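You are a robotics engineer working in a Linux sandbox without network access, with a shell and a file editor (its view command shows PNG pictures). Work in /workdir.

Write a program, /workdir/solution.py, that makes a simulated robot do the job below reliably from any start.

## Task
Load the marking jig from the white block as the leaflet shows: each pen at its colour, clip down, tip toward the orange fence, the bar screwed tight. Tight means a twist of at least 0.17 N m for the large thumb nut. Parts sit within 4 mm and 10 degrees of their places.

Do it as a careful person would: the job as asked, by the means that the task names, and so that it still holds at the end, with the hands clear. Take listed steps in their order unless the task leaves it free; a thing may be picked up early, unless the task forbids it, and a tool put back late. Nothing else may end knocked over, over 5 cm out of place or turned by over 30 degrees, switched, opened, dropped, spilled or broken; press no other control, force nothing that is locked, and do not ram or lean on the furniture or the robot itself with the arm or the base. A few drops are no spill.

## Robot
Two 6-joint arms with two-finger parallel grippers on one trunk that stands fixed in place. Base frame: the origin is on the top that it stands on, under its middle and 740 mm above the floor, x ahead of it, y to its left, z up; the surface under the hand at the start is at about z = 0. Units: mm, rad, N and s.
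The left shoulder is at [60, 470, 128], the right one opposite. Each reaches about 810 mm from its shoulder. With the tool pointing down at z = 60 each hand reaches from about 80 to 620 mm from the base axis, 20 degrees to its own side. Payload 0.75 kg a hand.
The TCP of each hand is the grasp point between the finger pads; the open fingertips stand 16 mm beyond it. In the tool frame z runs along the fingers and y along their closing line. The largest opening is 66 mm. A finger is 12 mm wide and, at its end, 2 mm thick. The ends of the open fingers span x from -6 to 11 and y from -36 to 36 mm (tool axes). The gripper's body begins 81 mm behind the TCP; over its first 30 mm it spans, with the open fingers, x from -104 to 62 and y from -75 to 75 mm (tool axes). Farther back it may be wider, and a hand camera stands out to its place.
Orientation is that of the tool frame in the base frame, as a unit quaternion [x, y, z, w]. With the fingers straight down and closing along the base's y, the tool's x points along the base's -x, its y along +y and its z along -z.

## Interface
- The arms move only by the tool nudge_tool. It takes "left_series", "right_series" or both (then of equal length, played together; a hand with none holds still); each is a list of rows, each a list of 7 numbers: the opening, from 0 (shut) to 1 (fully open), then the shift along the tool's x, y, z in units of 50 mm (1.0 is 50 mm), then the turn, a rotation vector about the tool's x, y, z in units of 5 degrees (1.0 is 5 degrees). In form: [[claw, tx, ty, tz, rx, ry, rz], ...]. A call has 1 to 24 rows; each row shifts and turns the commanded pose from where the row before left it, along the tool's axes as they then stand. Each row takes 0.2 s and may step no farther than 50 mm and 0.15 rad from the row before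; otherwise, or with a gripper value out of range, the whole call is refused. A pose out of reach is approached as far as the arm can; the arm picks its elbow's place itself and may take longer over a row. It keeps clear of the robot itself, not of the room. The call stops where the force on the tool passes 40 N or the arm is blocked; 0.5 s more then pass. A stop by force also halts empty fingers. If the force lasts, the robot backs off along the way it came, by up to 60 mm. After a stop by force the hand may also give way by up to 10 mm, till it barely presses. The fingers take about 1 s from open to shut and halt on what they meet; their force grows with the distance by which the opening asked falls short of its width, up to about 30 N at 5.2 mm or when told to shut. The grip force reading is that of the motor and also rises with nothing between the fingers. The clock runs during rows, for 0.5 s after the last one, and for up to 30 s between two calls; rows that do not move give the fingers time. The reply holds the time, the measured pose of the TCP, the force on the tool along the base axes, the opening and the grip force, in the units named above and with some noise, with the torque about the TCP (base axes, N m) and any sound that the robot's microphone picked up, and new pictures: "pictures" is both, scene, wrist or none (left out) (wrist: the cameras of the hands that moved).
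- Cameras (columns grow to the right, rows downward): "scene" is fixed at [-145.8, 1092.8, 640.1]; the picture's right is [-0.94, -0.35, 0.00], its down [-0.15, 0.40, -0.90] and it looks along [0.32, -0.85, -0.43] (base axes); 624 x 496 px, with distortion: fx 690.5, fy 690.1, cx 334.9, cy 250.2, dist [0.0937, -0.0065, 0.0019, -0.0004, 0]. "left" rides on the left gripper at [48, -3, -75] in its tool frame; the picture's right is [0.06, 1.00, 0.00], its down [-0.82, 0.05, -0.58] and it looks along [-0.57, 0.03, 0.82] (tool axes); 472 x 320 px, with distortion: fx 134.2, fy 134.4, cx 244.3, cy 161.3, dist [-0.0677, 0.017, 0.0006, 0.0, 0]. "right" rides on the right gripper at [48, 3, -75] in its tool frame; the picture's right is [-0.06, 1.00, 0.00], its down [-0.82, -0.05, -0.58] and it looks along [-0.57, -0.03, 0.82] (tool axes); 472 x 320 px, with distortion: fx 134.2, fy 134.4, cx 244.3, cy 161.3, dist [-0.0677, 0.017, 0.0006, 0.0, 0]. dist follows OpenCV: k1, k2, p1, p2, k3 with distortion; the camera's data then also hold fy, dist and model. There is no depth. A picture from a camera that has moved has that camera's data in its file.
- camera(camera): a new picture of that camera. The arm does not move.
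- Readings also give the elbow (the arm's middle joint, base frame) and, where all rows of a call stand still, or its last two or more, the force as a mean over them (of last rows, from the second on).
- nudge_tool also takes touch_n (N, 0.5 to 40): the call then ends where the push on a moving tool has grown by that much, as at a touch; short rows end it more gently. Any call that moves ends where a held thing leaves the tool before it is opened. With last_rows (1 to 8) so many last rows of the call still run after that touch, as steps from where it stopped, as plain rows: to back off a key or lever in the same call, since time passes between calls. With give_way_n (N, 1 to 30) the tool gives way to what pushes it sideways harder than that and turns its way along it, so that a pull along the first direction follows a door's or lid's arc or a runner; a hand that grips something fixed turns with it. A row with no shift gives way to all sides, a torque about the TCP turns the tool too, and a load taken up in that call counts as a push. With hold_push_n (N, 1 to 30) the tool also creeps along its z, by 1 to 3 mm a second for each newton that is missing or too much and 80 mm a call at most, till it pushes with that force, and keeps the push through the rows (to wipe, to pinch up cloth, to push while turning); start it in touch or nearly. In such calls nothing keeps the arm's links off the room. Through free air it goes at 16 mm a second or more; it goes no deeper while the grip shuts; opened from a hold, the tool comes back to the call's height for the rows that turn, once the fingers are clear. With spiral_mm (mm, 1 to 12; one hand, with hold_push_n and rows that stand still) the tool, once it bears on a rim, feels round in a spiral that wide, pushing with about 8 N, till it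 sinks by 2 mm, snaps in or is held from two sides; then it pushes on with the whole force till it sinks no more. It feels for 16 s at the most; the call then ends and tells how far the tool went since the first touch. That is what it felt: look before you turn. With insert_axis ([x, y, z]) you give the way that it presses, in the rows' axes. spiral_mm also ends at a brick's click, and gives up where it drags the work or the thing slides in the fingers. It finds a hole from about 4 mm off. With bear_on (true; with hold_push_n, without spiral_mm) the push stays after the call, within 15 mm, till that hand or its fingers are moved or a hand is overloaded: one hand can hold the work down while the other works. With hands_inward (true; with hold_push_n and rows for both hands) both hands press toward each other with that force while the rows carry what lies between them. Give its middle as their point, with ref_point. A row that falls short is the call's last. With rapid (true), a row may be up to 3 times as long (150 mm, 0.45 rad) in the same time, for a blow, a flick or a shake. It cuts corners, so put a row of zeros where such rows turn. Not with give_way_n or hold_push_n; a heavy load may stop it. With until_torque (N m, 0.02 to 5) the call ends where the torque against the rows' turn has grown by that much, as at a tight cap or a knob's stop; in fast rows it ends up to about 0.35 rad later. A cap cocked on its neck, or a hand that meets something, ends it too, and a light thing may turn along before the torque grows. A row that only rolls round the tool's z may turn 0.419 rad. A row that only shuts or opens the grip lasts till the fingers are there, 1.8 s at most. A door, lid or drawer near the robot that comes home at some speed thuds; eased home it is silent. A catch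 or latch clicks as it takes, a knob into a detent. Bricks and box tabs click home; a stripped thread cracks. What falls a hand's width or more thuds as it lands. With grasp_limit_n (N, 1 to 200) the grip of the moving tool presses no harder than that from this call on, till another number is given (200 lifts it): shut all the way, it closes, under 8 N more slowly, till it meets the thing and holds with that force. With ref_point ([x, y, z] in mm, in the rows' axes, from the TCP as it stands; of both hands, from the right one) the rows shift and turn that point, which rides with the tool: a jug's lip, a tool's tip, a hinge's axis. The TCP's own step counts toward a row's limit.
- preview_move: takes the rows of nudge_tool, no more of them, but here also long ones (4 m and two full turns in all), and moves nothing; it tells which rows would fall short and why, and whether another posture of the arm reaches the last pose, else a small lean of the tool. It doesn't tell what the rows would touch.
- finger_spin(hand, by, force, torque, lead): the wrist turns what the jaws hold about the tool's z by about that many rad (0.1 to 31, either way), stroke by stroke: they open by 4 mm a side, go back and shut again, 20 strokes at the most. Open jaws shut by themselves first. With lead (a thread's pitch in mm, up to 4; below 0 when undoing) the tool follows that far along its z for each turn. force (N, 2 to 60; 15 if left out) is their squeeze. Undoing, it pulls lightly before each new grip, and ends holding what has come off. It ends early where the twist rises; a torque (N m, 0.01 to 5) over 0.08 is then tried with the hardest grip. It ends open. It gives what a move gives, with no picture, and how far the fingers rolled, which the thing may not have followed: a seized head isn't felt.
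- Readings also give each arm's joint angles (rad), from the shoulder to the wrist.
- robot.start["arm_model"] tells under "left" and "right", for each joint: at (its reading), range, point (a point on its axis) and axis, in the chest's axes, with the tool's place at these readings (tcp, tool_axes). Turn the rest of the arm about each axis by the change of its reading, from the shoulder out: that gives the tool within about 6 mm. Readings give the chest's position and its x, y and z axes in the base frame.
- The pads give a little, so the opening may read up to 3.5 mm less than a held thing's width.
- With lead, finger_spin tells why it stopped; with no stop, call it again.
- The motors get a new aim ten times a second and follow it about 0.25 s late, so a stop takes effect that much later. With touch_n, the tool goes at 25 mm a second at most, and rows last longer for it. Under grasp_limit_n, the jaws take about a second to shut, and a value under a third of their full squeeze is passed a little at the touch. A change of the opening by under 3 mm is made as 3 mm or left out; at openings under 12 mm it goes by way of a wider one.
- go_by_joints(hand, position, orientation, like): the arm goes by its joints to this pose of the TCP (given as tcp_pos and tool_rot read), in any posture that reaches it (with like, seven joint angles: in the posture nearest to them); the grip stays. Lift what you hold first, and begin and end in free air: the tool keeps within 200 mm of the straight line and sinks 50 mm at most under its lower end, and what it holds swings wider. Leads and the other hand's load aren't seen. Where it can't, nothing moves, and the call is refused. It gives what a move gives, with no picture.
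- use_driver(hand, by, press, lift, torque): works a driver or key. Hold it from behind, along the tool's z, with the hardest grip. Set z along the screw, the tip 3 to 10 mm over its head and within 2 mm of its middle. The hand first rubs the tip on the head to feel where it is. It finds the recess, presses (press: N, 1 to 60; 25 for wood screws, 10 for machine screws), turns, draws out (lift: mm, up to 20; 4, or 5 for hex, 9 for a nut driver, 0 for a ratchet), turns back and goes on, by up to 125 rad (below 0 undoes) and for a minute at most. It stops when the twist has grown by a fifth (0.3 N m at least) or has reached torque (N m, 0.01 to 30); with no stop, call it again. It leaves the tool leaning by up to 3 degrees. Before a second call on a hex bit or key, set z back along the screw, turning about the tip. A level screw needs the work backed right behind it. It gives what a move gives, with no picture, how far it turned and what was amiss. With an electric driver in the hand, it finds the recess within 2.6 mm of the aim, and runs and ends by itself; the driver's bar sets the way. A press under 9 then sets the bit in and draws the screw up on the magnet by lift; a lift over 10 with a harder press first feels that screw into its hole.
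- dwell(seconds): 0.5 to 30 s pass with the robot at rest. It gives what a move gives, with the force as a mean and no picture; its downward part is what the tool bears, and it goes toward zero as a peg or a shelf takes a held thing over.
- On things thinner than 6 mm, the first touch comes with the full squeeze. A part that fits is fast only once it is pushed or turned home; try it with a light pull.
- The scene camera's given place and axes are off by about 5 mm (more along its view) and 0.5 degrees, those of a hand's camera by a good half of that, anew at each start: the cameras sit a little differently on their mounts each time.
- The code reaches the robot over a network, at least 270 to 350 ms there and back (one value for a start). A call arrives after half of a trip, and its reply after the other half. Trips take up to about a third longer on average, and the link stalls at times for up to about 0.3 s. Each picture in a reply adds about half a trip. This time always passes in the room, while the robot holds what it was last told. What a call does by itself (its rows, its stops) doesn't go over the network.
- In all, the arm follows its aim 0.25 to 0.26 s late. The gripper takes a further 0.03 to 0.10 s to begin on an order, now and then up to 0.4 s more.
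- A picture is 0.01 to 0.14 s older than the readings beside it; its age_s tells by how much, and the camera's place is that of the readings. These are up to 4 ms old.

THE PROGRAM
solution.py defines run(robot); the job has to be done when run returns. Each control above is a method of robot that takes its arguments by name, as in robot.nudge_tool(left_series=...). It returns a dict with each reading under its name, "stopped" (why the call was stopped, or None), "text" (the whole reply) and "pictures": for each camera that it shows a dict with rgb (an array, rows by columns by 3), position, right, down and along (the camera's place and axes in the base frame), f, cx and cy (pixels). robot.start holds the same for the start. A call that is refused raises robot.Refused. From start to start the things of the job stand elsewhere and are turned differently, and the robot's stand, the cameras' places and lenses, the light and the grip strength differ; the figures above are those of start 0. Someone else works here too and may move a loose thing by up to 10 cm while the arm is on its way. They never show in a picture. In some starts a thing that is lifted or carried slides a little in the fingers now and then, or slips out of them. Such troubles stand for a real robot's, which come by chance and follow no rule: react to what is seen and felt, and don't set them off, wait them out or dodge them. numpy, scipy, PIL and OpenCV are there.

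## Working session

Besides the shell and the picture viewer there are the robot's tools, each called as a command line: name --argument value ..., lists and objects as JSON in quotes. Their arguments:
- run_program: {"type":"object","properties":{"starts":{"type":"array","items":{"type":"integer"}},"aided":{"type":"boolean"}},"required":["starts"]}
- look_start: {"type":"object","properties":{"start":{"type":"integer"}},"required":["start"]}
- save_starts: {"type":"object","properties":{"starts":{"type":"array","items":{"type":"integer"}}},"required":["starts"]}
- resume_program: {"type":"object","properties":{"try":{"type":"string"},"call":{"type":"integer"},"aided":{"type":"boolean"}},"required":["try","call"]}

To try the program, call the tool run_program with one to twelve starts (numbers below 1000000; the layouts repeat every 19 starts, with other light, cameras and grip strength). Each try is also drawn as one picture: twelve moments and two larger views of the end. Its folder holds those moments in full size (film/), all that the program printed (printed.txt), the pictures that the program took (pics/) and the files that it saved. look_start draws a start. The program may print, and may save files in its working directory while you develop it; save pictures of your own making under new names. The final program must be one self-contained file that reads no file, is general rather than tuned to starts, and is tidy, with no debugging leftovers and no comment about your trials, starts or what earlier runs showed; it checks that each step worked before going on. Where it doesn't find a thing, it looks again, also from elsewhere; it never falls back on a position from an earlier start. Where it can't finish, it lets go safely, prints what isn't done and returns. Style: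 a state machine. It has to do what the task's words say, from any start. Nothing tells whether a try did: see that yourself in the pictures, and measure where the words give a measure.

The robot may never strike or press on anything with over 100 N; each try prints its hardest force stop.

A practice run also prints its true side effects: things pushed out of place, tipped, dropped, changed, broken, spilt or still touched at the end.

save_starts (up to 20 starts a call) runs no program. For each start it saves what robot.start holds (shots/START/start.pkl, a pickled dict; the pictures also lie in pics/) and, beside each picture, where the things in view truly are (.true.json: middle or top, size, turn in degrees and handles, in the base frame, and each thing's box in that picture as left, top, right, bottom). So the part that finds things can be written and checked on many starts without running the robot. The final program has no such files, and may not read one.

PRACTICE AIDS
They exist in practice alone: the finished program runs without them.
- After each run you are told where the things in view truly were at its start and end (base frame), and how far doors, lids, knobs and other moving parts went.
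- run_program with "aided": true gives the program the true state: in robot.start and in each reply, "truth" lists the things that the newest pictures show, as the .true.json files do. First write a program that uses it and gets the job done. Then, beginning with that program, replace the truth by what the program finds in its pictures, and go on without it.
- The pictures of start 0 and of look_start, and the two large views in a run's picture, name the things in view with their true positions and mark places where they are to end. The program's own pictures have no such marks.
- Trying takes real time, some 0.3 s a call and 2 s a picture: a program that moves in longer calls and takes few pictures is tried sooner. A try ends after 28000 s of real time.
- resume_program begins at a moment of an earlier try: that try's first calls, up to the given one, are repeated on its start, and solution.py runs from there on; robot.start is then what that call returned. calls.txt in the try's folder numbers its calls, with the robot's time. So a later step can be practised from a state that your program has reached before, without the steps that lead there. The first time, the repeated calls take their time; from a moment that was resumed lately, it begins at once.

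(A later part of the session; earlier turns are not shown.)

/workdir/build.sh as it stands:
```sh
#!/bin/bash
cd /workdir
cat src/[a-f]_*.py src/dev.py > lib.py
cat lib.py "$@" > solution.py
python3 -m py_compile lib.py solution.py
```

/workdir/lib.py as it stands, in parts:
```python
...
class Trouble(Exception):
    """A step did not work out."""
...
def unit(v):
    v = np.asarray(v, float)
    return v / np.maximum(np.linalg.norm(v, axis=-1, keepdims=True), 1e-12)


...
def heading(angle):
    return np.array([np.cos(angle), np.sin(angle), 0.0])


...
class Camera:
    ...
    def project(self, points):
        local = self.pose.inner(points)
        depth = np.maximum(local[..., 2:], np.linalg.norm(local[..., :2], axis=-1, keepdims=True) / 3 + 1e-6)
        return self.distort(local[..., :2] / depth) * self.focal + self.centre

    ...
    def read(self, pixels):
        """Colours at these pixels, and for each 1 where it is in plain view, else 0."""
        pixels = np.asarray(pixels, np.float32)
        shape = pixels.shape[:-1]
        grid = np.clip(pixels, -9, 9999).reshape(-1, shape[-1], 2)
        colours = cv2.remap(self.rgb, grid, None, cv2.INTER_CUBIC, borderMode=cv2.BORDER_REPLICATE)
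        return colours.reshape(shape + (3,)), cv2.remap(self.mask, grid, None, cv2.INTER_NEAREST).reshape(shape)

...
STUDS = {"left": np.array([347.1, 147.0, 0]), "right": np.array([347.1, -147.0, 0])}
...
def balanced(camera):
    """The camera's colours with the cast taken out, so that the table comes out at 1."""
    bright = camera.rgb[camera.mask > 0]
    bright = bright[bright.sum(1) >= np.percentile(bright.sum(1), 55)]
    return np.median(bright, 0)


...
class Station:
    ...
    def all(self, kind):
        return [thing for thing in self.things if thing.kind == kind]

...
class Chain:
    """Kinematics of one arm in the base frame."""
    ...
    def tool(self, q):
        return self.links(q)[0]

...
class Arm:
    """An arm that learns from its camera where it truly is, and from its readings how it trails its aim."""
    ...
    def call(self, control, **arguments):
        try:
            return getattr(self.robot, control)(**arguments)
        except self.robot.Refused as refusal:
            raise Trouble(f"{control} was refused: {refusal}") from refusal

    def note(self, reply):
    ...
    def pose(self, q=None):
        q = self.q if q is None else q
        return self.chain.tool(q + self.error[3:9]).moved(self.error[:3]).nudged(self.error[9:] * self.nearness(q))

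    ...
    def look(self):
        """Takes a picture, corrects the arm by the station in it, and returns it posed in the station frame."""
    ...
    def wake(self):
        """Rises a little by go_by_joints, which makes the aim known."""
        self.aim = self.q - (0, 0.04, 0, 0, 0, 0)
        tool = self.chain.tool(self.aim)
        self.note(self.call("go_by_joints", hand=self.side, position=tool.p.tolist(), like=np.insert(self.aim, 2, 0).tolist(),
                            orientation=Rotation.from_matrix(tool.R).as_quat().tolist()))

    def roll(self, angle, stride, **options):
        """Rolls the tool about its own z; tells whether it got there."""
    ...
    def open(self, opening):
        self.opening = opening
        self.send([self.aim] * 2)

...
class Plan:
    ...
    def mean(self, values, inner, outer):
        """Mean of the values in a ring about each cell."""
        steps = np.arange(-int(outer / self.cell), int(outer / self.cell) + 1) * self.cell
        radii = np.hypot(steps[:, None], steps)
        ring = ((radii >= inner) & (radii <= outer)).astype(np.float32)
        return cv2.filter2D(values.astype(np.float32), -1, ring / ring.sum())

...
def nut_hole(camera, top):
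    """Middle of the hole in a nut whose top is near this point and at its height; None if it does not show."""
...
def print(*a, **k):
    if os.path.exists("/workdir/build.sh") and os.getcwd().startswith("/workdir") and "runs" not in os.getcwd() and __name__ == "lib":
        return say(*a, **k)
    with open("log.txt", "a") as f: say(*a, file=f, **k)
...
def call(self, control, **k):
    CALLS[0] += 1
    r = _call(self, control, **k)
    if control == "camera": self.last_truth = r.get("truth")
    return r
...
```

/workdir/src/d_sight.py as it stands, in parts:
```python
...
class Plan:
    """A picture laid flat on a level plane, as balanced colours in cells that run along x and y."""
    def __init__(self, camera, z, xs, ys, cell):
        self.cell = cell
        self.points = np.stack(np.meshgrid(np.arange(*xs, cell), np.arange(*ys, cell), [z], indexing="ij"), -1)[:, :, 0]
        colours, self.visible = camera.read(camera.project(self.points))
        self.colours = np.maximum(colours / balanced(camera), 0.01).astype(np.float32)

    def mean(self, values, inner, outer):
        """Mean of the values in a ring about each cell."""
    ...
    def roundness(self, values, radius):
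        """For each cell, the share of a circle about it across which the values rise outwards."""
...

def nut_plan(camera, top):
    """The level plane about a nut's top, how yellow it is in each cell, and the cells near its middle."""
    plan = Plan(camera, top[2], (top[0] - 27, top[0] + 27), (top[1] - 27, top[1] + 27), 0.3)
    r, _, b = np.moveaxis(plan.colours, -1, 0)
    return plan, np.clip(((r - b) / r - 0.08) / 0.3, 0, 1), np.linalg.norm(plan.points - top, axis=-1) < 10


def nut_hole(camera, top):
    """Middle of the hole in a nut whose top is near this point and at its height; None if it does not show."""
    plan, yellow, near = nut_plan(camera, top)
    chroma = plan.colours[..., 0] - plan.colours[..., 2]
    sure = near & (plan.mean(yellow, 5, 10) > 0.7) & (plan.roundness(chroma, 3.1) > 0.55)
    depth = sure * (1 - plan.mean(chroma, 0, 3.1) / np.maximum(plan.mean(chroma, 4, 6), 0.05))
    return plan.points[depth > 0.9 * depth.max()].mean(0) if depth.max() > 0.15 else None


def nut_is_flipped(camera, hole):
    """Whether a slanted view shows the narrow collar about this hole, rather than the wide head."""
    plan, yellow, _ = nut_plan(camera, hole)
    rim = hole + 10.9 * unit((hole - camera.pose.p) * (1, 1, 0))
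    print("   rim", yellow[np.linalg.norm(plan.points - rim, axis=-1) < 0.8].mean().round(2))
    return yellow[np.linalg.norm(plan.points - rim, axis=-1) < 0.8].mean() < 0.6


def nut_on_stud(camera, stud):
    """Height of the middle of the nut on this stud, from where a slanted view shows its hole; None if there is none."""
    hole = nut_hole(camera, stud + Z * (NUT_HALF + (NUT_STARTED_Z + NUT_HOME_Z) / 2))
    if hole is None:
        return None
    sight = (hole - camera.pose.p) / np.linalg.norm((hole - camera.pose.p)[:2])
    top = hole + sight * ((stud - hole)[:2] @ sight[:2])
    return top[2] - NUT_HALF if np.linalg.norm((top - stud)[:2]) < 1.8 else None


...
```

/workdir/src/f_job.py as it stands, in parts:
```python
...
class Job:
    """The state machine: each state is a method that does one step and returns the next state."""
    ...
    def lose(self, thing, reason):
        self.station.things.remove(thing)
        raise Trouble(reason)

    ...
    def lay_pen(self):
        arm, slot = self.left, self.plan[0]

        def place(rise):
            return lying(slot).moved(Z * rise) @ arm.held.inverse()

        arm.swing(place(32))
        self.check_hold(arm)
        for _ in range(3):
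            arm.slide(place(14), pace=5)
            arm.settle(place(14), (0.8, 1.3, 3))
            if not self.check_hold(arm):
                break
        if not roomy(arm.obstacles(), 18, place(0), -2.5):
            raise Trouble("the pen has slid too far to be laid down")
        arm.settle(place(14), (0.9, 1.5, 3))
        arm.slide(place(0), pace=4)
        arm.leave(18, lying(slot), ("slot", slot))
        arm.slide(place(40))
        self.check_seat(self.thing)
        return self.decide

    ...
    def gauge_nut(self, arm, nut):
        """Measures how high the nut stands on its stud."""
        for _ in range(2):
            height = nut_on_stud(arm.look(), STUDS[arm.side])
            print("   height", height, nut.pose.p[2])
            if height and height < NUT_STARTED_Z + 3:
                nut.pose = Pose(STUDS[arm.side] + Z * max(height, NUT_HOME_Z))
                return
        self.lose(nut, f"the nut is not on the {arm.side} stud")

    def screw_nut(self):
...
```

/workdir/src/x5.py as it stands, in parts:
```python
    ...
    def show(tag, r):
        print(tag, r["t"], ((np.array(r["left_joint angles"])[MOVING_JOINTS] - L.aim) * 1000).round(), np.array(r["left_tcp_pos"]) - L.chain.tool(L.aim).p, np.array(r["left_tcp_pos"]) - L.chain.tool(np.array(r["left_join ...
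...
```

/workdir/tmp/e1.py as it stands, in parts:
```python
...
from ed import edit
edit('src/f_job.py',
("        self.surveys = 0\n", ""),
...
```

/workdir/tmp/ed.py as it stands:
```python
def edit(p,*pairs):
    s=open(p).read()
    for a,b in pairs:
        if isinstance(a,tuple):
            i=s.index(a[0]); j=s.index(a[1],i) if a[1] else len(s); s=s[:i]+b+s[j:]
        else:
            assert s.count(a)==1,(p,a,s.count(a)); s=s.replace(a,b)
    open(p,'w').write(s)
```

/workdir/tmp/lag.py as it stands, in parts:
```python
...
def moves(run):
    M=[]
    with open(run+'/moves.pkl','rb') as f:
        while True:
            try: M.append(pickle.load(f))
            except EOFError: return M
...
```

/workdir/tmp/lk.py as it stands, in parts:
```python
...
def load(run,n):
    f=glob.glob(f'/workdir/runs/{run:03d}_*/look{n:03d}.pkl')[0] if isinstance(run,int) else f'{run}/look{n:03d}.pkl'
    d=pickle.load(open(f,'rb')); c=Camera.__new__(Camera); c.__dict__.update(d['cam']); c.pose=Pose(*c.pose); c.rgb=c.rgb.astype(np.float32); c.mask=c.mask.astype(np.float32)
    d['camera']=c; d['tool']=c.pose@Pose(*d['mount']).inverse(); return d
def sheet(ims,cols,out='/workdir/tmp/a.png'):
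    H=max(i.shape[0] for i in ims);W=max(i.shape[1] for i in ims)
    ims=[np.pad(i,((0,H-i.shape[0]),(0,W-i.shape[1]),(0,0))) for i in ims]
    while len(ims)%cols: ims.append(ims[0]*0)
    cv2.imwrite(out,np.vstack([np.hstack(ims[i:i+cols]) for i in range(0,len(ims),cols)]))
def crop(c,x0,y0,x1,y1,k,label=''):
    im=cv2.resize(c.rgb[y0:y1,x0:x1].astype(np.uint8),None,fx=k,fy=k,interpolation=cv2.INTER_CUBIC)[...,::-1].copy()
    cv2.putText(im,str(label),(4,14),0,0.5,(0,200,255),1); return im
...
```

View /workdir/runs/018_start41/film.png

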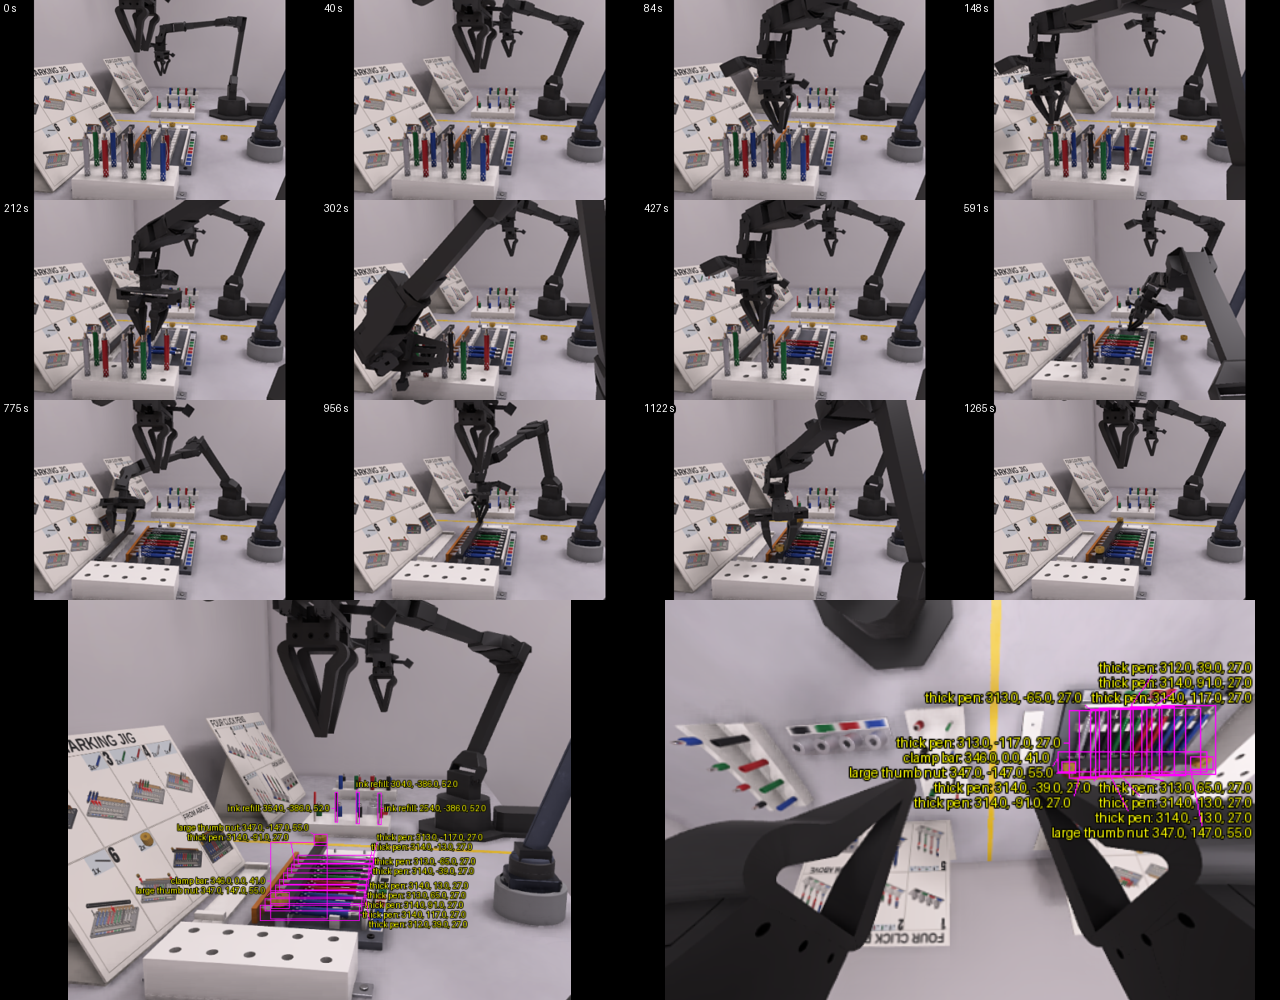

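```bash
cd /workdir && grep -v "settle" runs/018_start41/log.txt | sed -n '/== check_pens/,$p' | cut -c1-190 | grep -v stroke | head -120
```

```text
== check_pens t 739.8 calls 295 cpu 94 7
look 83 left t=745 n=642 good=0.85 tool [0.3 0.3 0.2] [-0.   0.1  0.2] 
   seat 2 [ 1.62  0.19  1.12  0.   -0.02 -0.01] 0.76 blue blue
   seat 1 [ 2.62  0.14  0.51  0.   -0.09  0.32] 0.83 blue None
   seat 0 [ 2.69  0.65 -0.01  0.    0.2   0.62] 0.78 blue blue
   seat 4 [ 2.43 -0.48  0.72  0.    0.16 -0.37] 0.89 red red
   seat 3 [ 0.92 -0.41  0.56 -0.   -0.61  0.24] 0.84 red None
look 84 left t=751 n=686 good=0.83 tool [-0.4 -0.3 -0. ] [0.1 0.2 0. ] 
   seat 6 [ 2.16 -0.4   0.43 -0.   -0.51  0.8 ] 0.82 green None
   seat 5 [ 3.09  0.74  0.09 -0.    0.8   0.77] 0.79 green green
   seat 9 [ 1.45 -0.76  0.7  -0.   -0.08 -0.14] 0.67 grey grey
   seat 8 [ 1.76 -0.63  0.35  0.   -0.7   0.34] 0.82 grey None
   seat 7 [ 1.11  0.05  1.22  0.   -0.38  0.15] 0.8 black black
== lift_bar t 750.8 calls 299 cpu 99 7
look 85 left t=764 n=432 good=0.81 tool [0.  1.7 0. ] [ 0.1 -0.   0.1] 
   bar [460.61   0.24  21.1 ] 106 0.97
   bar plan right (np.float64(1.0), 0, 0.5235987755982988, 0.0) 36
look 86 right t=775 n=482 good=0.71 tool [-3.8  0.3 -3. ] [-0.4  0.7 -0. ] 
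   bar [460.45   0.1   21.12] 155 0.96
== lay_bar t 791.8 calls 314 cpu 103 
look 87 right t=794 n=404 good=0.78 tool [ 0.3 -0.8  0.7] [-0.1  0.2 -0. ] HELD bar [-2.46 -0.29  1.66] tilt 1 yaw -90.0
look 88 right t=798 n=425 good=0.85 tool [-0.1  0.3 -0.9] [-0.   0.1 -0. ] HELD bar [-2.24 -0.88  3.58] tilt 1 yaw -90.0
   watch right [ 0.35  0.   -0.58  1.43 -0.01 -0.35] 57 0.61 at [347.11  -0.55  67.82]
look 89 left t=801 n=397 good=0.53 tool [ 0.7 -0.5  0.5] [-0.2 -0.2  0. ] 
   watch left [-0.5  -0.73 -1.14 -0.4  -0.05  0.19] 78 0.41 at [346.61  -1.28  66.68]
   bar height 2.0 [0.8, -1.9, 7.3]
look 90 right t=817 n=442 good=0.79 tool [ 0.4 -0.7  1.1] [-0.  0. -0.] 
   bar seat [ 0.04 -0.05 -0.42  0.36 -0.06  0.09] 89 0.67
== lift_nut t 817.4 calls 329 cpu 107 
look 91 right t=827 n=260 good=0.88 tool [-0.2  0.3 -0.6] [ 0.5 -0.2  0.1] 
   nut plan [ 310.24 -216.91   15.2 ] [0. 0. 1.] right True [ 0.  0. -1.] [-1.  0.  0.] 44
look 92 right t=830 n=248 good=0.91 tool [-0.3  0.6 -0.3] [-0.2 -0.   0.1] 
   nut shift [-0.15  0.47  0.  ]
look 93 right t=836 n=196 good=0.91 tool [ 0.  -0.4  0.1] [ 0.1  0.  -0.2] 
   nut shift [0.05 0.71 0.  ]
   rim 0.96
== set_nut t 839.3 calls 338 cpu 109 
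look 94 right t=842 n=364 good=0.78 tool [ 0.4 -0.   0.3] [0.2 0.1 0. ] HELD nut [-0.15 -0.3  -0.4 ] tilt 0 yaw -153.0
   hole in hand [0.   0.15 0.  ]
look 95 right t=845 n=338 good=0.81 tool [-0.2 -0.2 -0. ] [ 0.  -0.   0.1] HELD nut [0.82 0.2  0.37] tilt 0 yaw -153.0
   hole in hand [ 0.    0.05 -0.  ]
   nut on [ 0.04 -0.41  0.15]
look 96 right t=852 n=318 good=0.84 tool [-0.   0.4  0. ] [ 0.1 -0.1  0. ] HELD nut [ 0.14  0.41 -0.35] tilt 0 yaw -153.0
   hole in hand [ 0.21 -0.26 -0.  ]
== screw_nut t 856.5 calls 348 cpu 112 
look 97 right t=860 n=298 good=0.85 tool [-0.7 -0.6 -1. ] [-0.4  0.9  0.3] 
   height 60.15849130197782 60.5
look 98 right t=913 n=301 good=0.83 tool [0.2 0.1 0.9] [-0.1  0.2  0. ] 
   height None 56.59930930961376
look 99 right t=913 n=303 good=0.81 tool [-0.1 -0.1  0.2] [-0.1  0.1  0. ] 
   height 52.568077308532054 56.59930930961376
      STOP 966.6 stopped in row 22 (right hand): the torque grew by the amount asked; the commanded pose is now the measured one
look 100 right t=970 n=325 good=0.83 tool [-0.3  0.8  0.3] [0.5 0.3 0.1] 
   height 54.397537051169806 54.7
      STOP 977.1 stopped in row 9 (right hand): the torque grew by the amount asked; the commanded pose is now the measured one
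== lift_nut t 980.9 calls 398 cpu 115 
look 101 right t=985 n=420 good=0.76 tool [ 0.6 -0.2  0.4] [ 0.2 -0.1 -0.1] 
   nut plan [ 111.79 -115.54    7.5 ] [0. 0. 1.] right False [ 0.  0. -1.] [-1.  0.  0.] 44
look 102 right t=990 n=223 good=0.78 tool [-0.8  0.2  0.5] [ 0.1  0.2 -0.1] 
lift_nut: the nut is no longer there
== recover t 989.7 calls 402 cpu 118 
== lift_nut t 999.2 calls 406 cpu 118 
== survey t 999.2 calls 406 cpu 118 
look 103 right t=1003 n=216 good=0.84 tool [ 0.1  0.1 -0.4] [-0.6 -0.  -0.1] 
look 104 right t=1009 n=330 good=0.74 tool [2.5 0.4 0.4] [ 0.4 -0.  -0.1] 
look 105 left t=1016 n=335 good=0.75 tool [0.9 0.4 1. ] [-0.1 -0.   0. ] 
look 106 left t=1021 n=256 good=0.80 tool [-0.7  1.1 -0.1] [0.3 0.  0.2] 
   survey [('nut', array([  97., -173.,    8.]))] [495.2   76.34  -3.6 ]
== lift_nut t 1021.0 calls 415 cpu 122 
look 107 right t=1030 n=262 good=0.87 tool [ 0.2 -0.5 -0.4] [0.1 0.1 0.1] 
   nut plan [  96.81 -173.04    7.5 ] [0. 0. 1.] right False [ 0.  0. -1.] [-1.  0.  0.] 44
look 108 right t=1034 n=165 good=0.82 tool [ 0.1 -0.2  0.3] [0.  0.2 0. ] 
   nut shift [-0.35 -0.12  0.  ]
look 109 right t=1041 n=103 good=0.83 tool [ 0.2 -0.5  0. ] [ 0.1 -0.1  0. ] 
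== hand_nut_over t 1044.9 calls 425 cpu 125 
   handover [135.  -60.    7.5] [0. 0. 1.] [ 0.  0. -1.]
look 110 right t=1058 n=128 good=0.98 tool [-0.3 -1.2 -1.7] [-0.7  0.3 -0.2] HELD nut [-0.86  0.32 -0.57] tilt 1 yaw -13.0
== lift_nut t 1065.1 calls 432 cpu 129 
look 111 right t=1073 n=535 good=0.76 tool [0.4 0.3 1.1] [ 0.3 -0.2 -0.1] 
   nut plan [132.29 -59.42   7.5 ] [0. 0. 1.] left True [ 0.  0. -1.] [-1.  0.  0.] 44
look 112 left t=1084 n=237 good=0.70 tool [ 0.1 -0.6  0.9] [-0.3 -0.  -0.1] 
   nut shift [-0.62 -0.24  0.  ]
look 113 left t=1095 n=140 good=0.74 tool [-0.4  0.7  0.1] [-0.   0.  -0.2] 
   nut shift [0.15 0.35 0.  ]
   rim 0.98
== set_nut t 1098.8 calls 446 cpu 133 
look 114 left t=1102 n=282 good=0.77 tool [0.5 0.1 0. ] [-0.  -0.2  0. ] HELD nut [-0.61  0.04 -0.67] tilt 0 yaw -13.0
   hole in hand [-0.07 -0.17  0.  ]
look 115 left t=1106 n=264 good=0.81 tool [-0.4  0.1 -0.6] [ 0.  -0.1  0.1] HELD nut [ 1.07 -0.47  0.23] tilt 1 yaw -13.0
   hole in hand [ 0.   -0.15  0.  ]
   nut on [-0.04  0.1  -0.55]
look 116 left t=1112 n=257 good=0.83 tool [-0.  -0.1  0.3] [-0.  -0.1  0. ] HELD nut [ 0.06 -0.08 -1.04] tilt 0 yaw -13.0
   hole in hand [ 0.19 -0.02  0.  ]
== screw_nut t 1118.7 calls 456 cpu 136 
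look 117 left t=1122 n=273 good=0.82 tool [-0.2  0.5  0.2] [ 0.3 -0.   0.4] 
   height 59.86750159719219 60.5
look 118 left t=1187 n=272 good=0.83 tool [-0.2  0.   0.1] [ 0. -0.  0.] 
   height 55.37282010378799 56.320733690389304
      STOP 1247.1 stopped in row 16 (left hand): the torque grew by the amount asked; the commanded pose is now the measured one
look 119 left t=1250 n=253 good=0.85 tool [ 0.3 -0.1  0. ] [-0.2 -0.3 -0.1] 
   height 53.69935937039003 54.7
      STOP 1258.2 stopped in row 17 (left hand): the torque grew by the amount asked; the commanded pose is now the measured one
== finish t 1262.0 calls 519 cpu 139 
The jig is loaded.
```

```bash
cd /workdir && grep -h "   height" runs/01[68]_*/log.txt | awk '{printf "%.1f/%.1f  ", $2, $3} END {print ""}'; cat > tmp/g1.py <<'EOF'
from lk import *
ims=[]
for n in (97,98,99,100,117,118,119):
    d=load('/workdir/runs/018_start41',n); c=d['camera']
    p=c.project(STUDS[d['side']]+Z*63).round().astype(int)
    ims.append(crop(c,p[0]-32,p[1]-32,p[0]+32,p[1]+32,4,n))
    print(n,d['width'],[ (t['centre']) for t in d['truth'] if 'nut' in t['name']], d['tool'].p)
sheet(ims,4)
EOF
cd tmp && python3 g1.py
```

```text
60.0/60.5  56.0/56.4  54.3/54.7  59.8/60.5  55.4/56.2  53.4/54.7  60.2/60.5  0.0/56.6  52.6/56.6  54.4/54.7  59.9/60.5  55.4/56.3  53.7/54.7  60.0/60.5  56.0/56.4  54.2/54.7  60.0/60.5  55.6/56.4  53.8/54.7  
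97 35.9 [array([ 347., -147.,   60.]), array([ 111., -116.,    8.])] [ 345.62 -147.39   66.75]
98 36.1 [array([ 347., -147.,   57.]), array([ 111., -116.,    8.])] [ 346.6  -148.51   71.26]
99 36.1 [array([ 347., -147.,   57.]), array([ 111., -116.,    8.])] [ 346.5  -148.66   71.28]
100 36.1 [array([ 347., -147.,   55.]), array([ 111., -116.,    8.])] [ 346.54 -147.04   65.68]
117 36.1 [array([ 347., -147.,   55.]), array([347., 147.,  60.])] [346.85 148.76  68.39]
118 35.6 [array([ 347., -147.,   55.]), array([347., 147.,  57.])] [351.16 143.74  74.25]
119 36.3 [array([ 347., -147.,   55.]), array([347., 147.,  55.])] [346.63 147.18  65.06]
```

View /workdir/tmp/a.png

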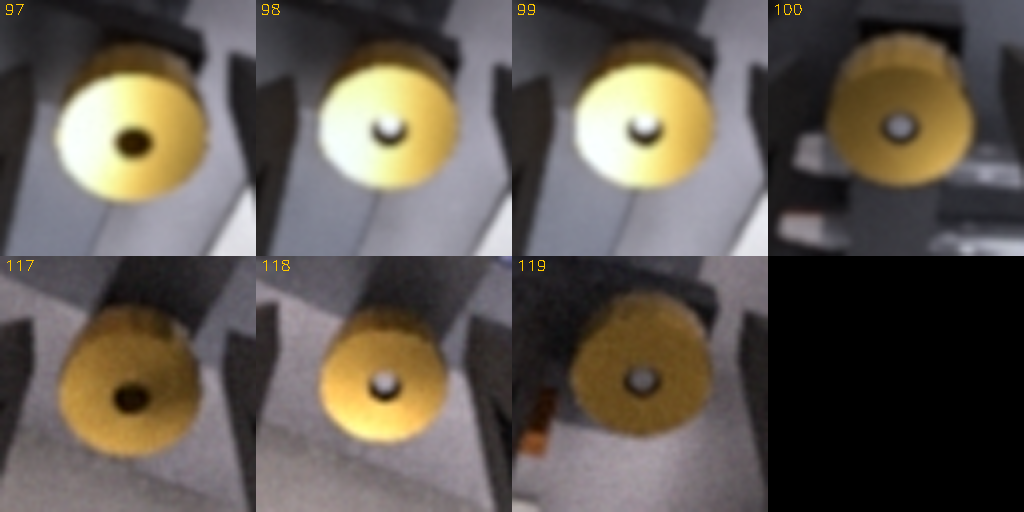

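```bash
cd /workdir/tmp && cat > g2.py <<'EOF'
from lk import *
import os
out=[]
for f in sorted(glob.glob('/workdir/runs/01[2-9]_*/look*.pkl')):
    try: d=load(os.path.dirname(f),int(f[-7:-4]))
    except Exception as e: continue
    c=d['camera']
    for t in d.get('truth') or []:
        if 'nut' not in t['name'] or t['tilt']>8: continue
        top=t['centre']+Z*7.5
        dist=np.linalg.norm(top-c.pose.p)
        if dist>200: continue
        px=c.project(top)
        if not (25<px[0]<447 and 25<px[1]<295) or c.read(px[None])[1][0]==0: continue
        ring=np.array([top+r*heading(a) for r in (5,7,9) for a in np.arange(0,6.28,.2)])
        col,vis=c.read(c.project(ring))
        if vis.mean()<0.8: continue
        gl=((col[:,0]-col[:,2])/col[:,0]<0.25).mean()
        out.append((f,top,dist,gl,np.degrees(np.arccos((c.pose.p-top)[2]/dist)),bool(d['held']),d['width']))
pickle.dump(out,open('nutviews.pkl','wb'))
print(len(out), np.histogram([o[3] for o in out],[0,.05,.2,.4,.6,.8,1.01])[0])
ims=[]
for o in sorted(out,key=lambda o:-o[3])[:24]:
    d=load(os.path.dirname(o[0]),int(o[0][-7:-4])); c=d['camera']; p=c.project(o[1]).round().astype(int)
    ims.append(crop(c,p[0]-24,p[1]-24,p[0]+24,p[1]+24,3,o[0][14:17]+' '+o[0][-7:-4]+' %d'%o[4]))
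sheet(ims,8)
EOF
python3 g2.py
```

```text
Traceback (most recent call last):
  File "/workdir/tmp/g2.py", line 19, in <module>
    out.append((f,top,dist,gl,np.degrees(np.arccos((c.pose.p-top)[2]/dist)),bool(d['held']),d['width']))
                                                                                 ~^^^^^^^^
KeyError: 'held'
```

View /workdir/tmp/a.png

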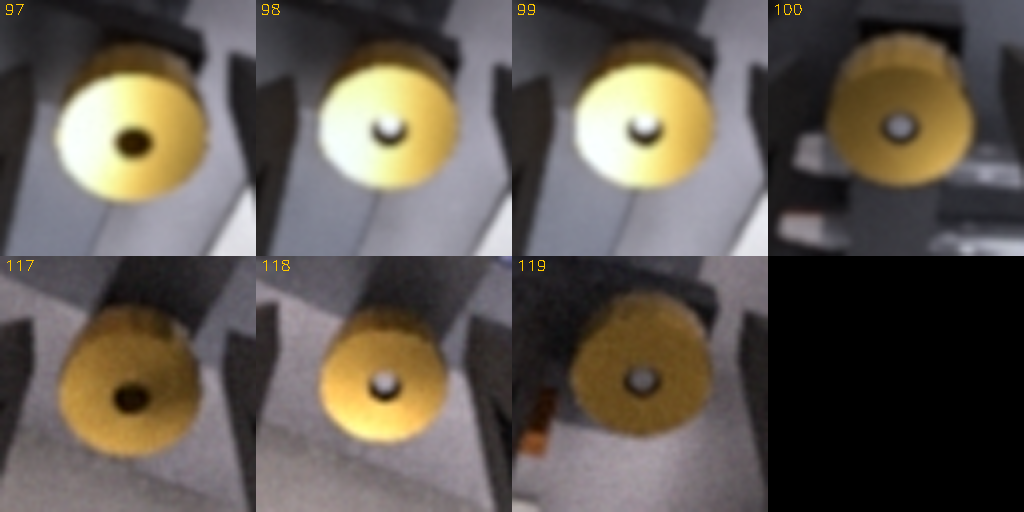

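```bash
cd /workdir/tmp && sed -i "s/bool(d\['held'\])/bool(d.get('held'))/" g2.py && python3 g2.py
```

```text
363 [326   4   4   5   6  18]
```

View /workdir/tmp/a.png

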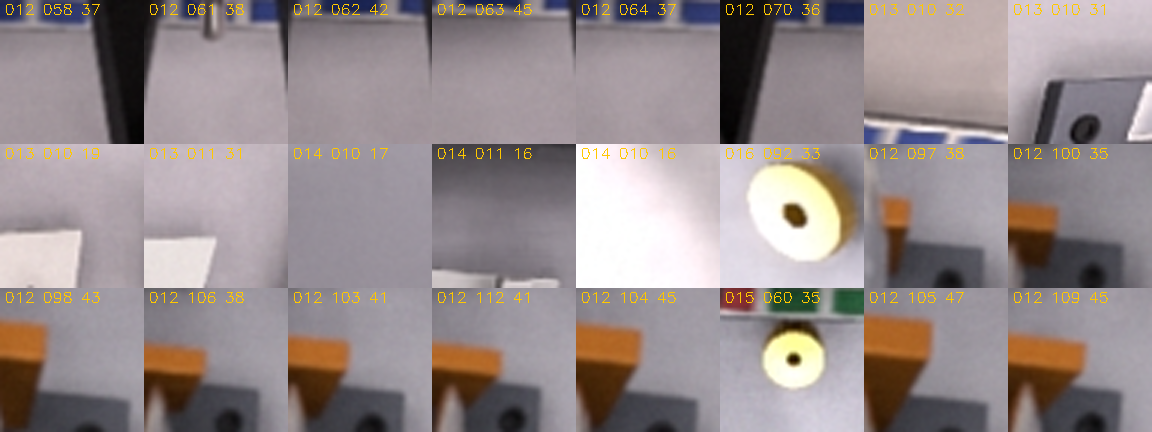

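```bash
cd /workdir/tmp && sed -i "s/01\[2-9\]_/01[5-9]_/; s/\[:24\]/[:16]/" g2.py && python3 g2.py && python3 - <<'EOF'
from lk import *
import os
for o in sorted(pickle.load(open('nutviews.pkl','rb')),key=lambda o:-o[3])[:12]:
    d=load(os.path.dirname(o[0]),int(o[0][-7:-4])); c=d['camera']
    ring=np.array([o[1]+7*heading(a) for a in np.arange(0,6.28,.8)])
    col=c.read(c.project(ring))[0]
    print(o[0][14:], round(o[3],2), balanced(c), col[np.argsort(col[:,2])][[0,4,7]].round().tolist(), unit(c.pose.p-o[1]), nut_hole(c,o[1]) is not None)
EOF
```

```text
300 [290   1   4   3   1   1]
016_start45/look092.pkl 1.0 [208. 203. 215.] [[255.0, 255.0, 221.0], [253.0, 254.0, 249.0], [255.0, 255.0, 255.0]] [ 0.1  -0.55  0.83] False
015_start40/look060.pkl 0.68 [202. 198. 205.] [[255.0, 255.0, 156.0], [255.0, 255.0, 230.0], [255.0, 254.0, 247.0]] [0.58 0.02 0.82] False
016_start43/look088.pkl 0.49 [212. 198. 199.] [[255.0, 252.0, 139.0], [255.0, 255.0, 208.0], [253.0, 254.0, 250.0]] [ 0.02 -0.    1.  ] False
018_start41/look099.pkl 0.46 [182. 180. 191.] [[228.0, 189.0, 90.0], [252.0, 255.0, 206.0], [250.0, 255.0, 253.0]] [0.5  0.13 0.86] True
018_start41/look098.pkl 0.45 [178. 176. 187.] [[223.0, 184.0, 88.0], [246.0, 255.0, 198.0], [244.0, 255.0, 247.0]] [0.5  0.13 0.85] True
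018_start41/look097.pkl 0.36 [181. 179. 190.] [[196.0, 159.0, 74.0], [249.0, 240.0, 147.0], [249.0, 255.0, 246.0]] [0.54 0.17 0.83] True
015_start40/look058.pkl 0.34 [200. 196. 204.] [[254.0, 230.0, 119.0], [254.0, 255.0, 177.0], [255.0, 255.0, 204.0]] [0.6  0.02 0.8 ] False
015_start40/look039.pkl 0.33 [192. 188. 196.] [[252.0, 246.0, 142.0], [255.0, 255.0, 176.0], [255.0, 254.0, 212.0]] [0.56 0.15 0.81] True
016_start45/look089.pkl 0.27 [201. 196. 208.] [[243.0, 211.0, 115.0], [247.0, 237.0, 155.0], [246.0, 243.0, 209.0]] [-0.08 -0.66  0.75] True
018_start41/look110.pkl 0.07 [208. 207. 224.] [[90.0, 71.0, 34.0], [150.0, 118.0, 53.0], [233.0, 192.0, 93.0]] [ 0.52 -0.04  0.85] True
016_start45/look108.pkl 0.02 [212. 209. 211.] [[137.0, 106.0, 45.0], [247.0, 203.0, 97.0], [254.0, 255.0, 167.0]] [ 0.19 -0.48  0.86] True
016_start43/look090.pkl 0.01 [188. 175. 174.] [[177.0, 134.0, 56.0], [252.0, 202.0, 92.0], [255.0, 255.0, 176.0]] [0.51 0.1  0.85] True
```

View /workdir/tmp/a.png

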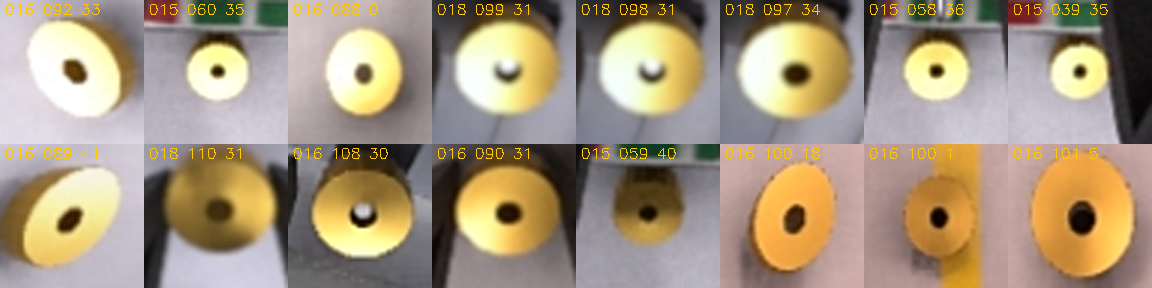

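```bash
cd /workdir && cat > tmp/e2.py <<'EOF'
import sys; sys.path.insert(0,'tmp')
from ed import edit
edit('src/d_sight.py',
("""        self.colours = np.maximum(colours / balanced(camera), 0.01).astype(np.float32)
""","""        self.colours = np.maximum(colours / balanced(camera), 0.01).astype(np.float32)
        self.glare = np.clip((colours[..., 1] - 232) / 15, 0, 1)
"""),
(("def nut_plan(camera, top):","def nut_on_stud"),
'''def nut_plan(camera, top):
    """The level plane about a nut's top, how yellow it is in each cell, and the cells near its middle."""
    plan = Plan(camera, top[2], (top[0] - 27, top[0] + 27), (top[1] - 27, top[1] + 27), 0.3)
    r, _, b = np.moveaxis(plan.colours, -1, 0)
    return plan, np.clip(((r - b) / r - 0.08) / 0.3, 0, 1), np.linalg.norm(plan.points - top, axis=-1) < 10


def nut_hole(camera, top):
    """Middle of the hole in a nut whose top is near this point and at its height; None if it does not show.

    The top may mirror the lamp, so glare counts as brass."""
    plan, yellow, near = nut_plan(camera, top)
    chroma = plan.colours[..., 0] - plan.colours[..., 2] * (1 - 0.55 * plan.glare)
    brass = (plan.mean(np.maximum(yellow, plan.glare), 5, 10) > 0.7) & (plan.mean(yellow, 0, 16) > 0.1)
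    sure = near & brass & (plan.roundness(chroma, 3.1) > 0.55)
    depth = sure * (1 - plan.mean(chroma, 0, 3.1) / np.maximum(plan.mean(chroma, 4, 6), 0.05))
    return plan.points[depth > 0.9 * depth.max()].mean(0) if depth.max() > 0.15 else None


def nut_is_flipped(camera, hole):
    """Whether a slanted view shows the narrow collar about this hole, rather than the wide head."""
    plan, yellow, _ = nut_plan(camera, hole)
    rim = np.linalg.norm(plan.points - hole - 10.9 * unit((hole - camera.pose.p) * (1, 1, 0)), axis=-1) < 0.8
    print("   rim", np.maximum(yellow, plan.glare)[rim].mean().round(2))
    return np.maximum(yellow, plan.glare)[rim].mean() < 0.6


'''))
EOF
python3 tmp/e2.py && ./build.sh && cd tmp && cat > g3.py <<'EOF'
from lk import *
import os
errs=[]
for o in sorted(pickle.load(open('nutviews.pkl','rb')),key=lambda o:-o[3]):
    d=load(os.path.dirname(o[0]),int(o[0][-7:-4])); c=d['camera']
    h=nut_hole(c,o[1]); e=None if h is None else (h-o[1])
    if h is not None: errs.append(np.linalg.norm(e))
    stud=STUDS[d['side']]
    on=np.linalg.norm((o[1]-stud)[:2])<1.5 and o[1][2]<69 and o[2]<130 and not o[5]
    if o[3]>0.03 or (h is None and o[2]<140 and o[4]<50): print(o[0][14:], round(o[3],2), round(o[2]), round(o[4]), e, (nut_on_stud(c,stud),o[1][2]-7.5) if on else '')
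print(len(errs),np.percentile(errs,[50,90,99]))
# false holes at tray pins and on the block
n=0
for f in sorted(glob.glob('/workdir/runs/01[68]_*/look*.pkl')):
    d=load(os.path.dirname(f),int(f[-7:-4])); c=d['camera']
    for p in [(270,-220,22.7),(330,-220,22.7),(382,148,27),(225,-148,27),(225,148,27),(382,-148,27)]:
        p=np.array(p,float)
        if np.linalg.norm(p-c.pose.p)<200 and all(np.linalg.norm((t['centre']-p)[:2])>14 for t in d['truth'] if 'nut' in t['name']):
            n+=1
            if nut_hole(c,p) is not None: print('FALSE',f,p)
print(n)
EOF
python3 g3.py
```

```text
016_start45/look092.pkl 1.0 134 34 [ 0.6 -0.9  0. ] 
015_start40/look060.pkl 0.68 184 35 [1.1  0.21 0.  ] 
016_start43/look088.pkl 0.49 158 1 [ 0.33 -0.21  0.  ] 
018_start41/look099.pkl 0.46 93 31 [-0.1   0.18  0.  ] (np.float64(57.23938495989192), np.float64(57.0))
018_start41/look098.pkl 0.45 93 31 [-0.12  0.42  0.  ] (np.float64(57.17443641415514), np.float64(57.0))
018_start41/look097.pkl 0.36 86 34 [0.2  0.17 0.  ] (np.float64(59.766053295679896), np.float64(60.0))
015_start40/look058.pkl 0.34 176 37 [0.62 0.11 0.  ] 
015_start40/look039.pkl 0.33 191 36 [1.18 0.59 0.  ] 
016_start45/look089.pkl 0.27 164 42 [ 0.4  -0.61  0.  ] 
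018_start41/look110.pkl 0.07 88 32 [ 1.84 -0.48  0.  ] 
300 [0.61 1.09 1.65]
FALSE /workdir/runs/016_start42/look105.pkl [ 382. -148.   27.]
FALSE /workdir/runs/016_start42/look106.pkl [ 382. -148.   27.]
FALSE /workdir/runs/016_start42/look130.pkl [382. 148.  27.]
FALSE /workdir/runs/016_start42/look131.pkl [382. 148.  27.]
FALSE /workdir/runs/016_start43/look092.pkl [ 382. -148.   27.]
FALSE /workdir/runs/016_start44/look106.pkl [ 382. -148.   27.]
FALSE /workdir/runs/016_start44/look127.pkl [ 382. -148.   27.]
FALSE /workdir/runs/016_start45/look097.pkl [ 382. -148.   27.]
FALSE /workdir/runs/016_start45/look106.pkl [382. 148.  27.]
FALSE /workdir/runs/016_start47/look095.pkl [ 382. -148.   27.]
FALSE /workdir/runs/018_start36/look095.pkl [ 382. -148.   27.]
FALSE /workdir/runs/018_start36/look096.pkl [ 382. -148.   27.]
FALSE /workdir/runs/018_start36/look108.pkl [382. 148.  27.]
FALSE /workdir/runs/018_start36/look109.pkl [382. 148.  27.]
FALSE /workdir/runs/018_start41/look094.pkl [ 382. -148.   27.]
FALSE /workdir/runs/018_start41/look095.pkl [ 382. -148.   27.]
FALSE /workdir/runs/018_start41/look096.pkl [ 382. -148.   27.]
FALSE /workdir/runs/018_start41/look115.pkl [382. 148.  27.]
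FALSE /workdir/runs/018_start41/look116.pkl [382. 148.  27.]
FALSE /workdir/runs/018_start47/look098.pkl [ 382. -148.   27.]
FALSE /workdir/runs/018_start47/look111.pkl [382. 148.  27.]
1387
```

```bash
cd /workdir && grep -n -B12 -A6 "STOP" runs/015_start40/log.txt | grep -v settle | cut -c1-220 | head -40; python3 - <<'EOF'
import pickle,numpy as np,sys
sys.path.insert(0,'/workdir')
from lib import *
f=open('runs/015_start40/moves.pkl','rb'); ms=[]
while True:
    try: ms.append(pickle.load(f))
    except EOFError: break
i=[k for k,m in enumerate(ms) if m['stopped']][0]
for m in ms[i-5:i+3]: print(m['t'],m['side'],Chain(m['side']).tool(m['q']).p,m['w'],m['load'],m['stopped'])
EOF
```

```text
244-look 101 right t=913 n=409 good=0.59 tool [ 0.2 -0.  -0.2] [ 0.1 -0.  -0. ] 
245-   watch right [ 0.09 -0.38  0.11 -0.3   0.01  0.01] 103 0.43 at [346.32   0.7   70.94]
246-lay_bar: the bar does not lie in the fingers as it should
247-== recover t 912.8 calls 383 cpu 122 
248-== put_bar_aside t 920.0 calls 385 cpu 122 
249-== lift_bar t 931.4 calls 390 cpu 123 
250-look 102 left t=934 n=388 good=0.77 tool [1.  0.7 0.1] [0.1 0.3 0. ] 
251-   bar [462.07   0.51  21.42] 119 1.0
252-   bar plan left (np.float64(-1.0), 0, 0.5235987755982988, 0.0) 36
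253-look 103 left t=939 n=493 good=0.84 tool [-0.6  0.4 -0.6] [-0.3  0.   0. ] 
254-   bar [461.7    0.22  21.85] 154 0.97
256:      STOP 950.0 stopped in row 11 (left hand): the held thing left the tool; the commanded pose is now the measured one
257-lift_bar: stopped in row 11 (left hand): the held thing left the tool; the commanded pose is now the measured one
258-== recover t 951.1 calls 399 cpu 125 
259-the bar has slipped out of the left hand
260-== survey t 958.3 calls 402 cpu 125 
261-look 104 right t=961 n=238 good=0.85 tool [ 0.6 -0.5 -0.7] [-0.1  0.2 -0. ] 
262-   bar [464.48   2.46  21.23] 112 0.99
934.2 left [458.12 147.88 184.26] 32.4 False None
938.9 left [458.64 106.24  63.71] 36.4 False None
943.4 left [457.85 105.36  27.89] 36.4 False None
944.7 left [457.87 105.51  25.53] 36.4 False None
946.5 left [458.56 104.56  25.52] 19.3 False None
950.0 left [460.51 103.74  96.88] 0.0 True stopped in row 11 (left hand): the held thing left the tool; the commanded pose is now the measured one
952.4 right [ 248.14 -256.98  299.34] 66.0 False None
953.9 left [460.11 104.51  96.82] 12.0 False None
```

```bash
cd /workdir && cat > tmp/e3.py <<'EOF'
import sys; sys.path.insert(0,'tmp')
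from ed import edit
edit('src/f_job.py',
('''        for _ in range(2):
            height = nut_on_stud(arm.look(), STUDS[arm.side])''','''        for _ in range(3):
            height = nut_on_stud(arm.look(), STUDS[arm.side])'''),
('''                return
        self.lose(nut, f"the nut is not on''','''                return
            arm.roll(-0.8 * np.sign(arm.q[5]) * arm.chain.sign, 0.4)
        self.lose(nut, f"the nut is not on'''))
EOF
python3 tmp/e3.py
cat > src/x9.py <<'EOF'

import random
CHANCE = dict(pen=0.6, bar=0.0, nut=0.0)
SPAN = dict(pen=(3, 40), bar=(4, 36), nut=(3, 30))
STOP_AT = "lift_bar"
_take, _nudge = Arm.take, Arm.nudge
DICE = random.Random(0)
LAST = [False]
def take(self, thing, held):
    stray = thing.kind == "pen" and not thing.seat
    _take(self, thing, held)
    self.drop_in = None
    if not stray and not LAST[0] and DICE.random() < CHANCE[thing.kind]:
        self.drop_in = DICE.randint(*SPAN[thing.kind])
    if not stray: LAST[0] = False
def nudge(self, rows, aim, **options):
    if self.load and getattr(self, "drop_in", None) is not None:
        if len(rows) > self.drop_in:
            k, self.drop_in = self.drop_in, None
            LAST[0] = True
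            rows = rows[:k] + [[0.1 + self.width / 66, 0, 0, 0, 0, 0, 0]] * 2 + [[0.0] * 7] * 2
            self.note(self.call("nudge_tool", **{self.side + "_series": rows}))
            where = self.pose() @ self.held
            self.wake()
            raise Trouble(f"TEST DROP {self.load.colour or self.load.kind} row {k} at {where.p.round()} {where.R[:, 2]} w {self.width}")
        self.drop_in -= len(rows)
    return _nudge(self, rows, aim, **options)
Arm.take, Arm.nudge = take, nudge
_wake_up = Job.wake_up
def wake_up(self):
    DICE.seed(int(np.asarray(self.robot.start["pictures"]["left"]["rgb"]).sum()))
    return _wake_up(self)
Job.wake_up = wake_up
if STOP_AT:
    def finish_early(self): print("early finish")
    setattr(Job, STOP_AT, finish_early)
EOF
./build.sh src/x9.py
```

```text
(no output)
```

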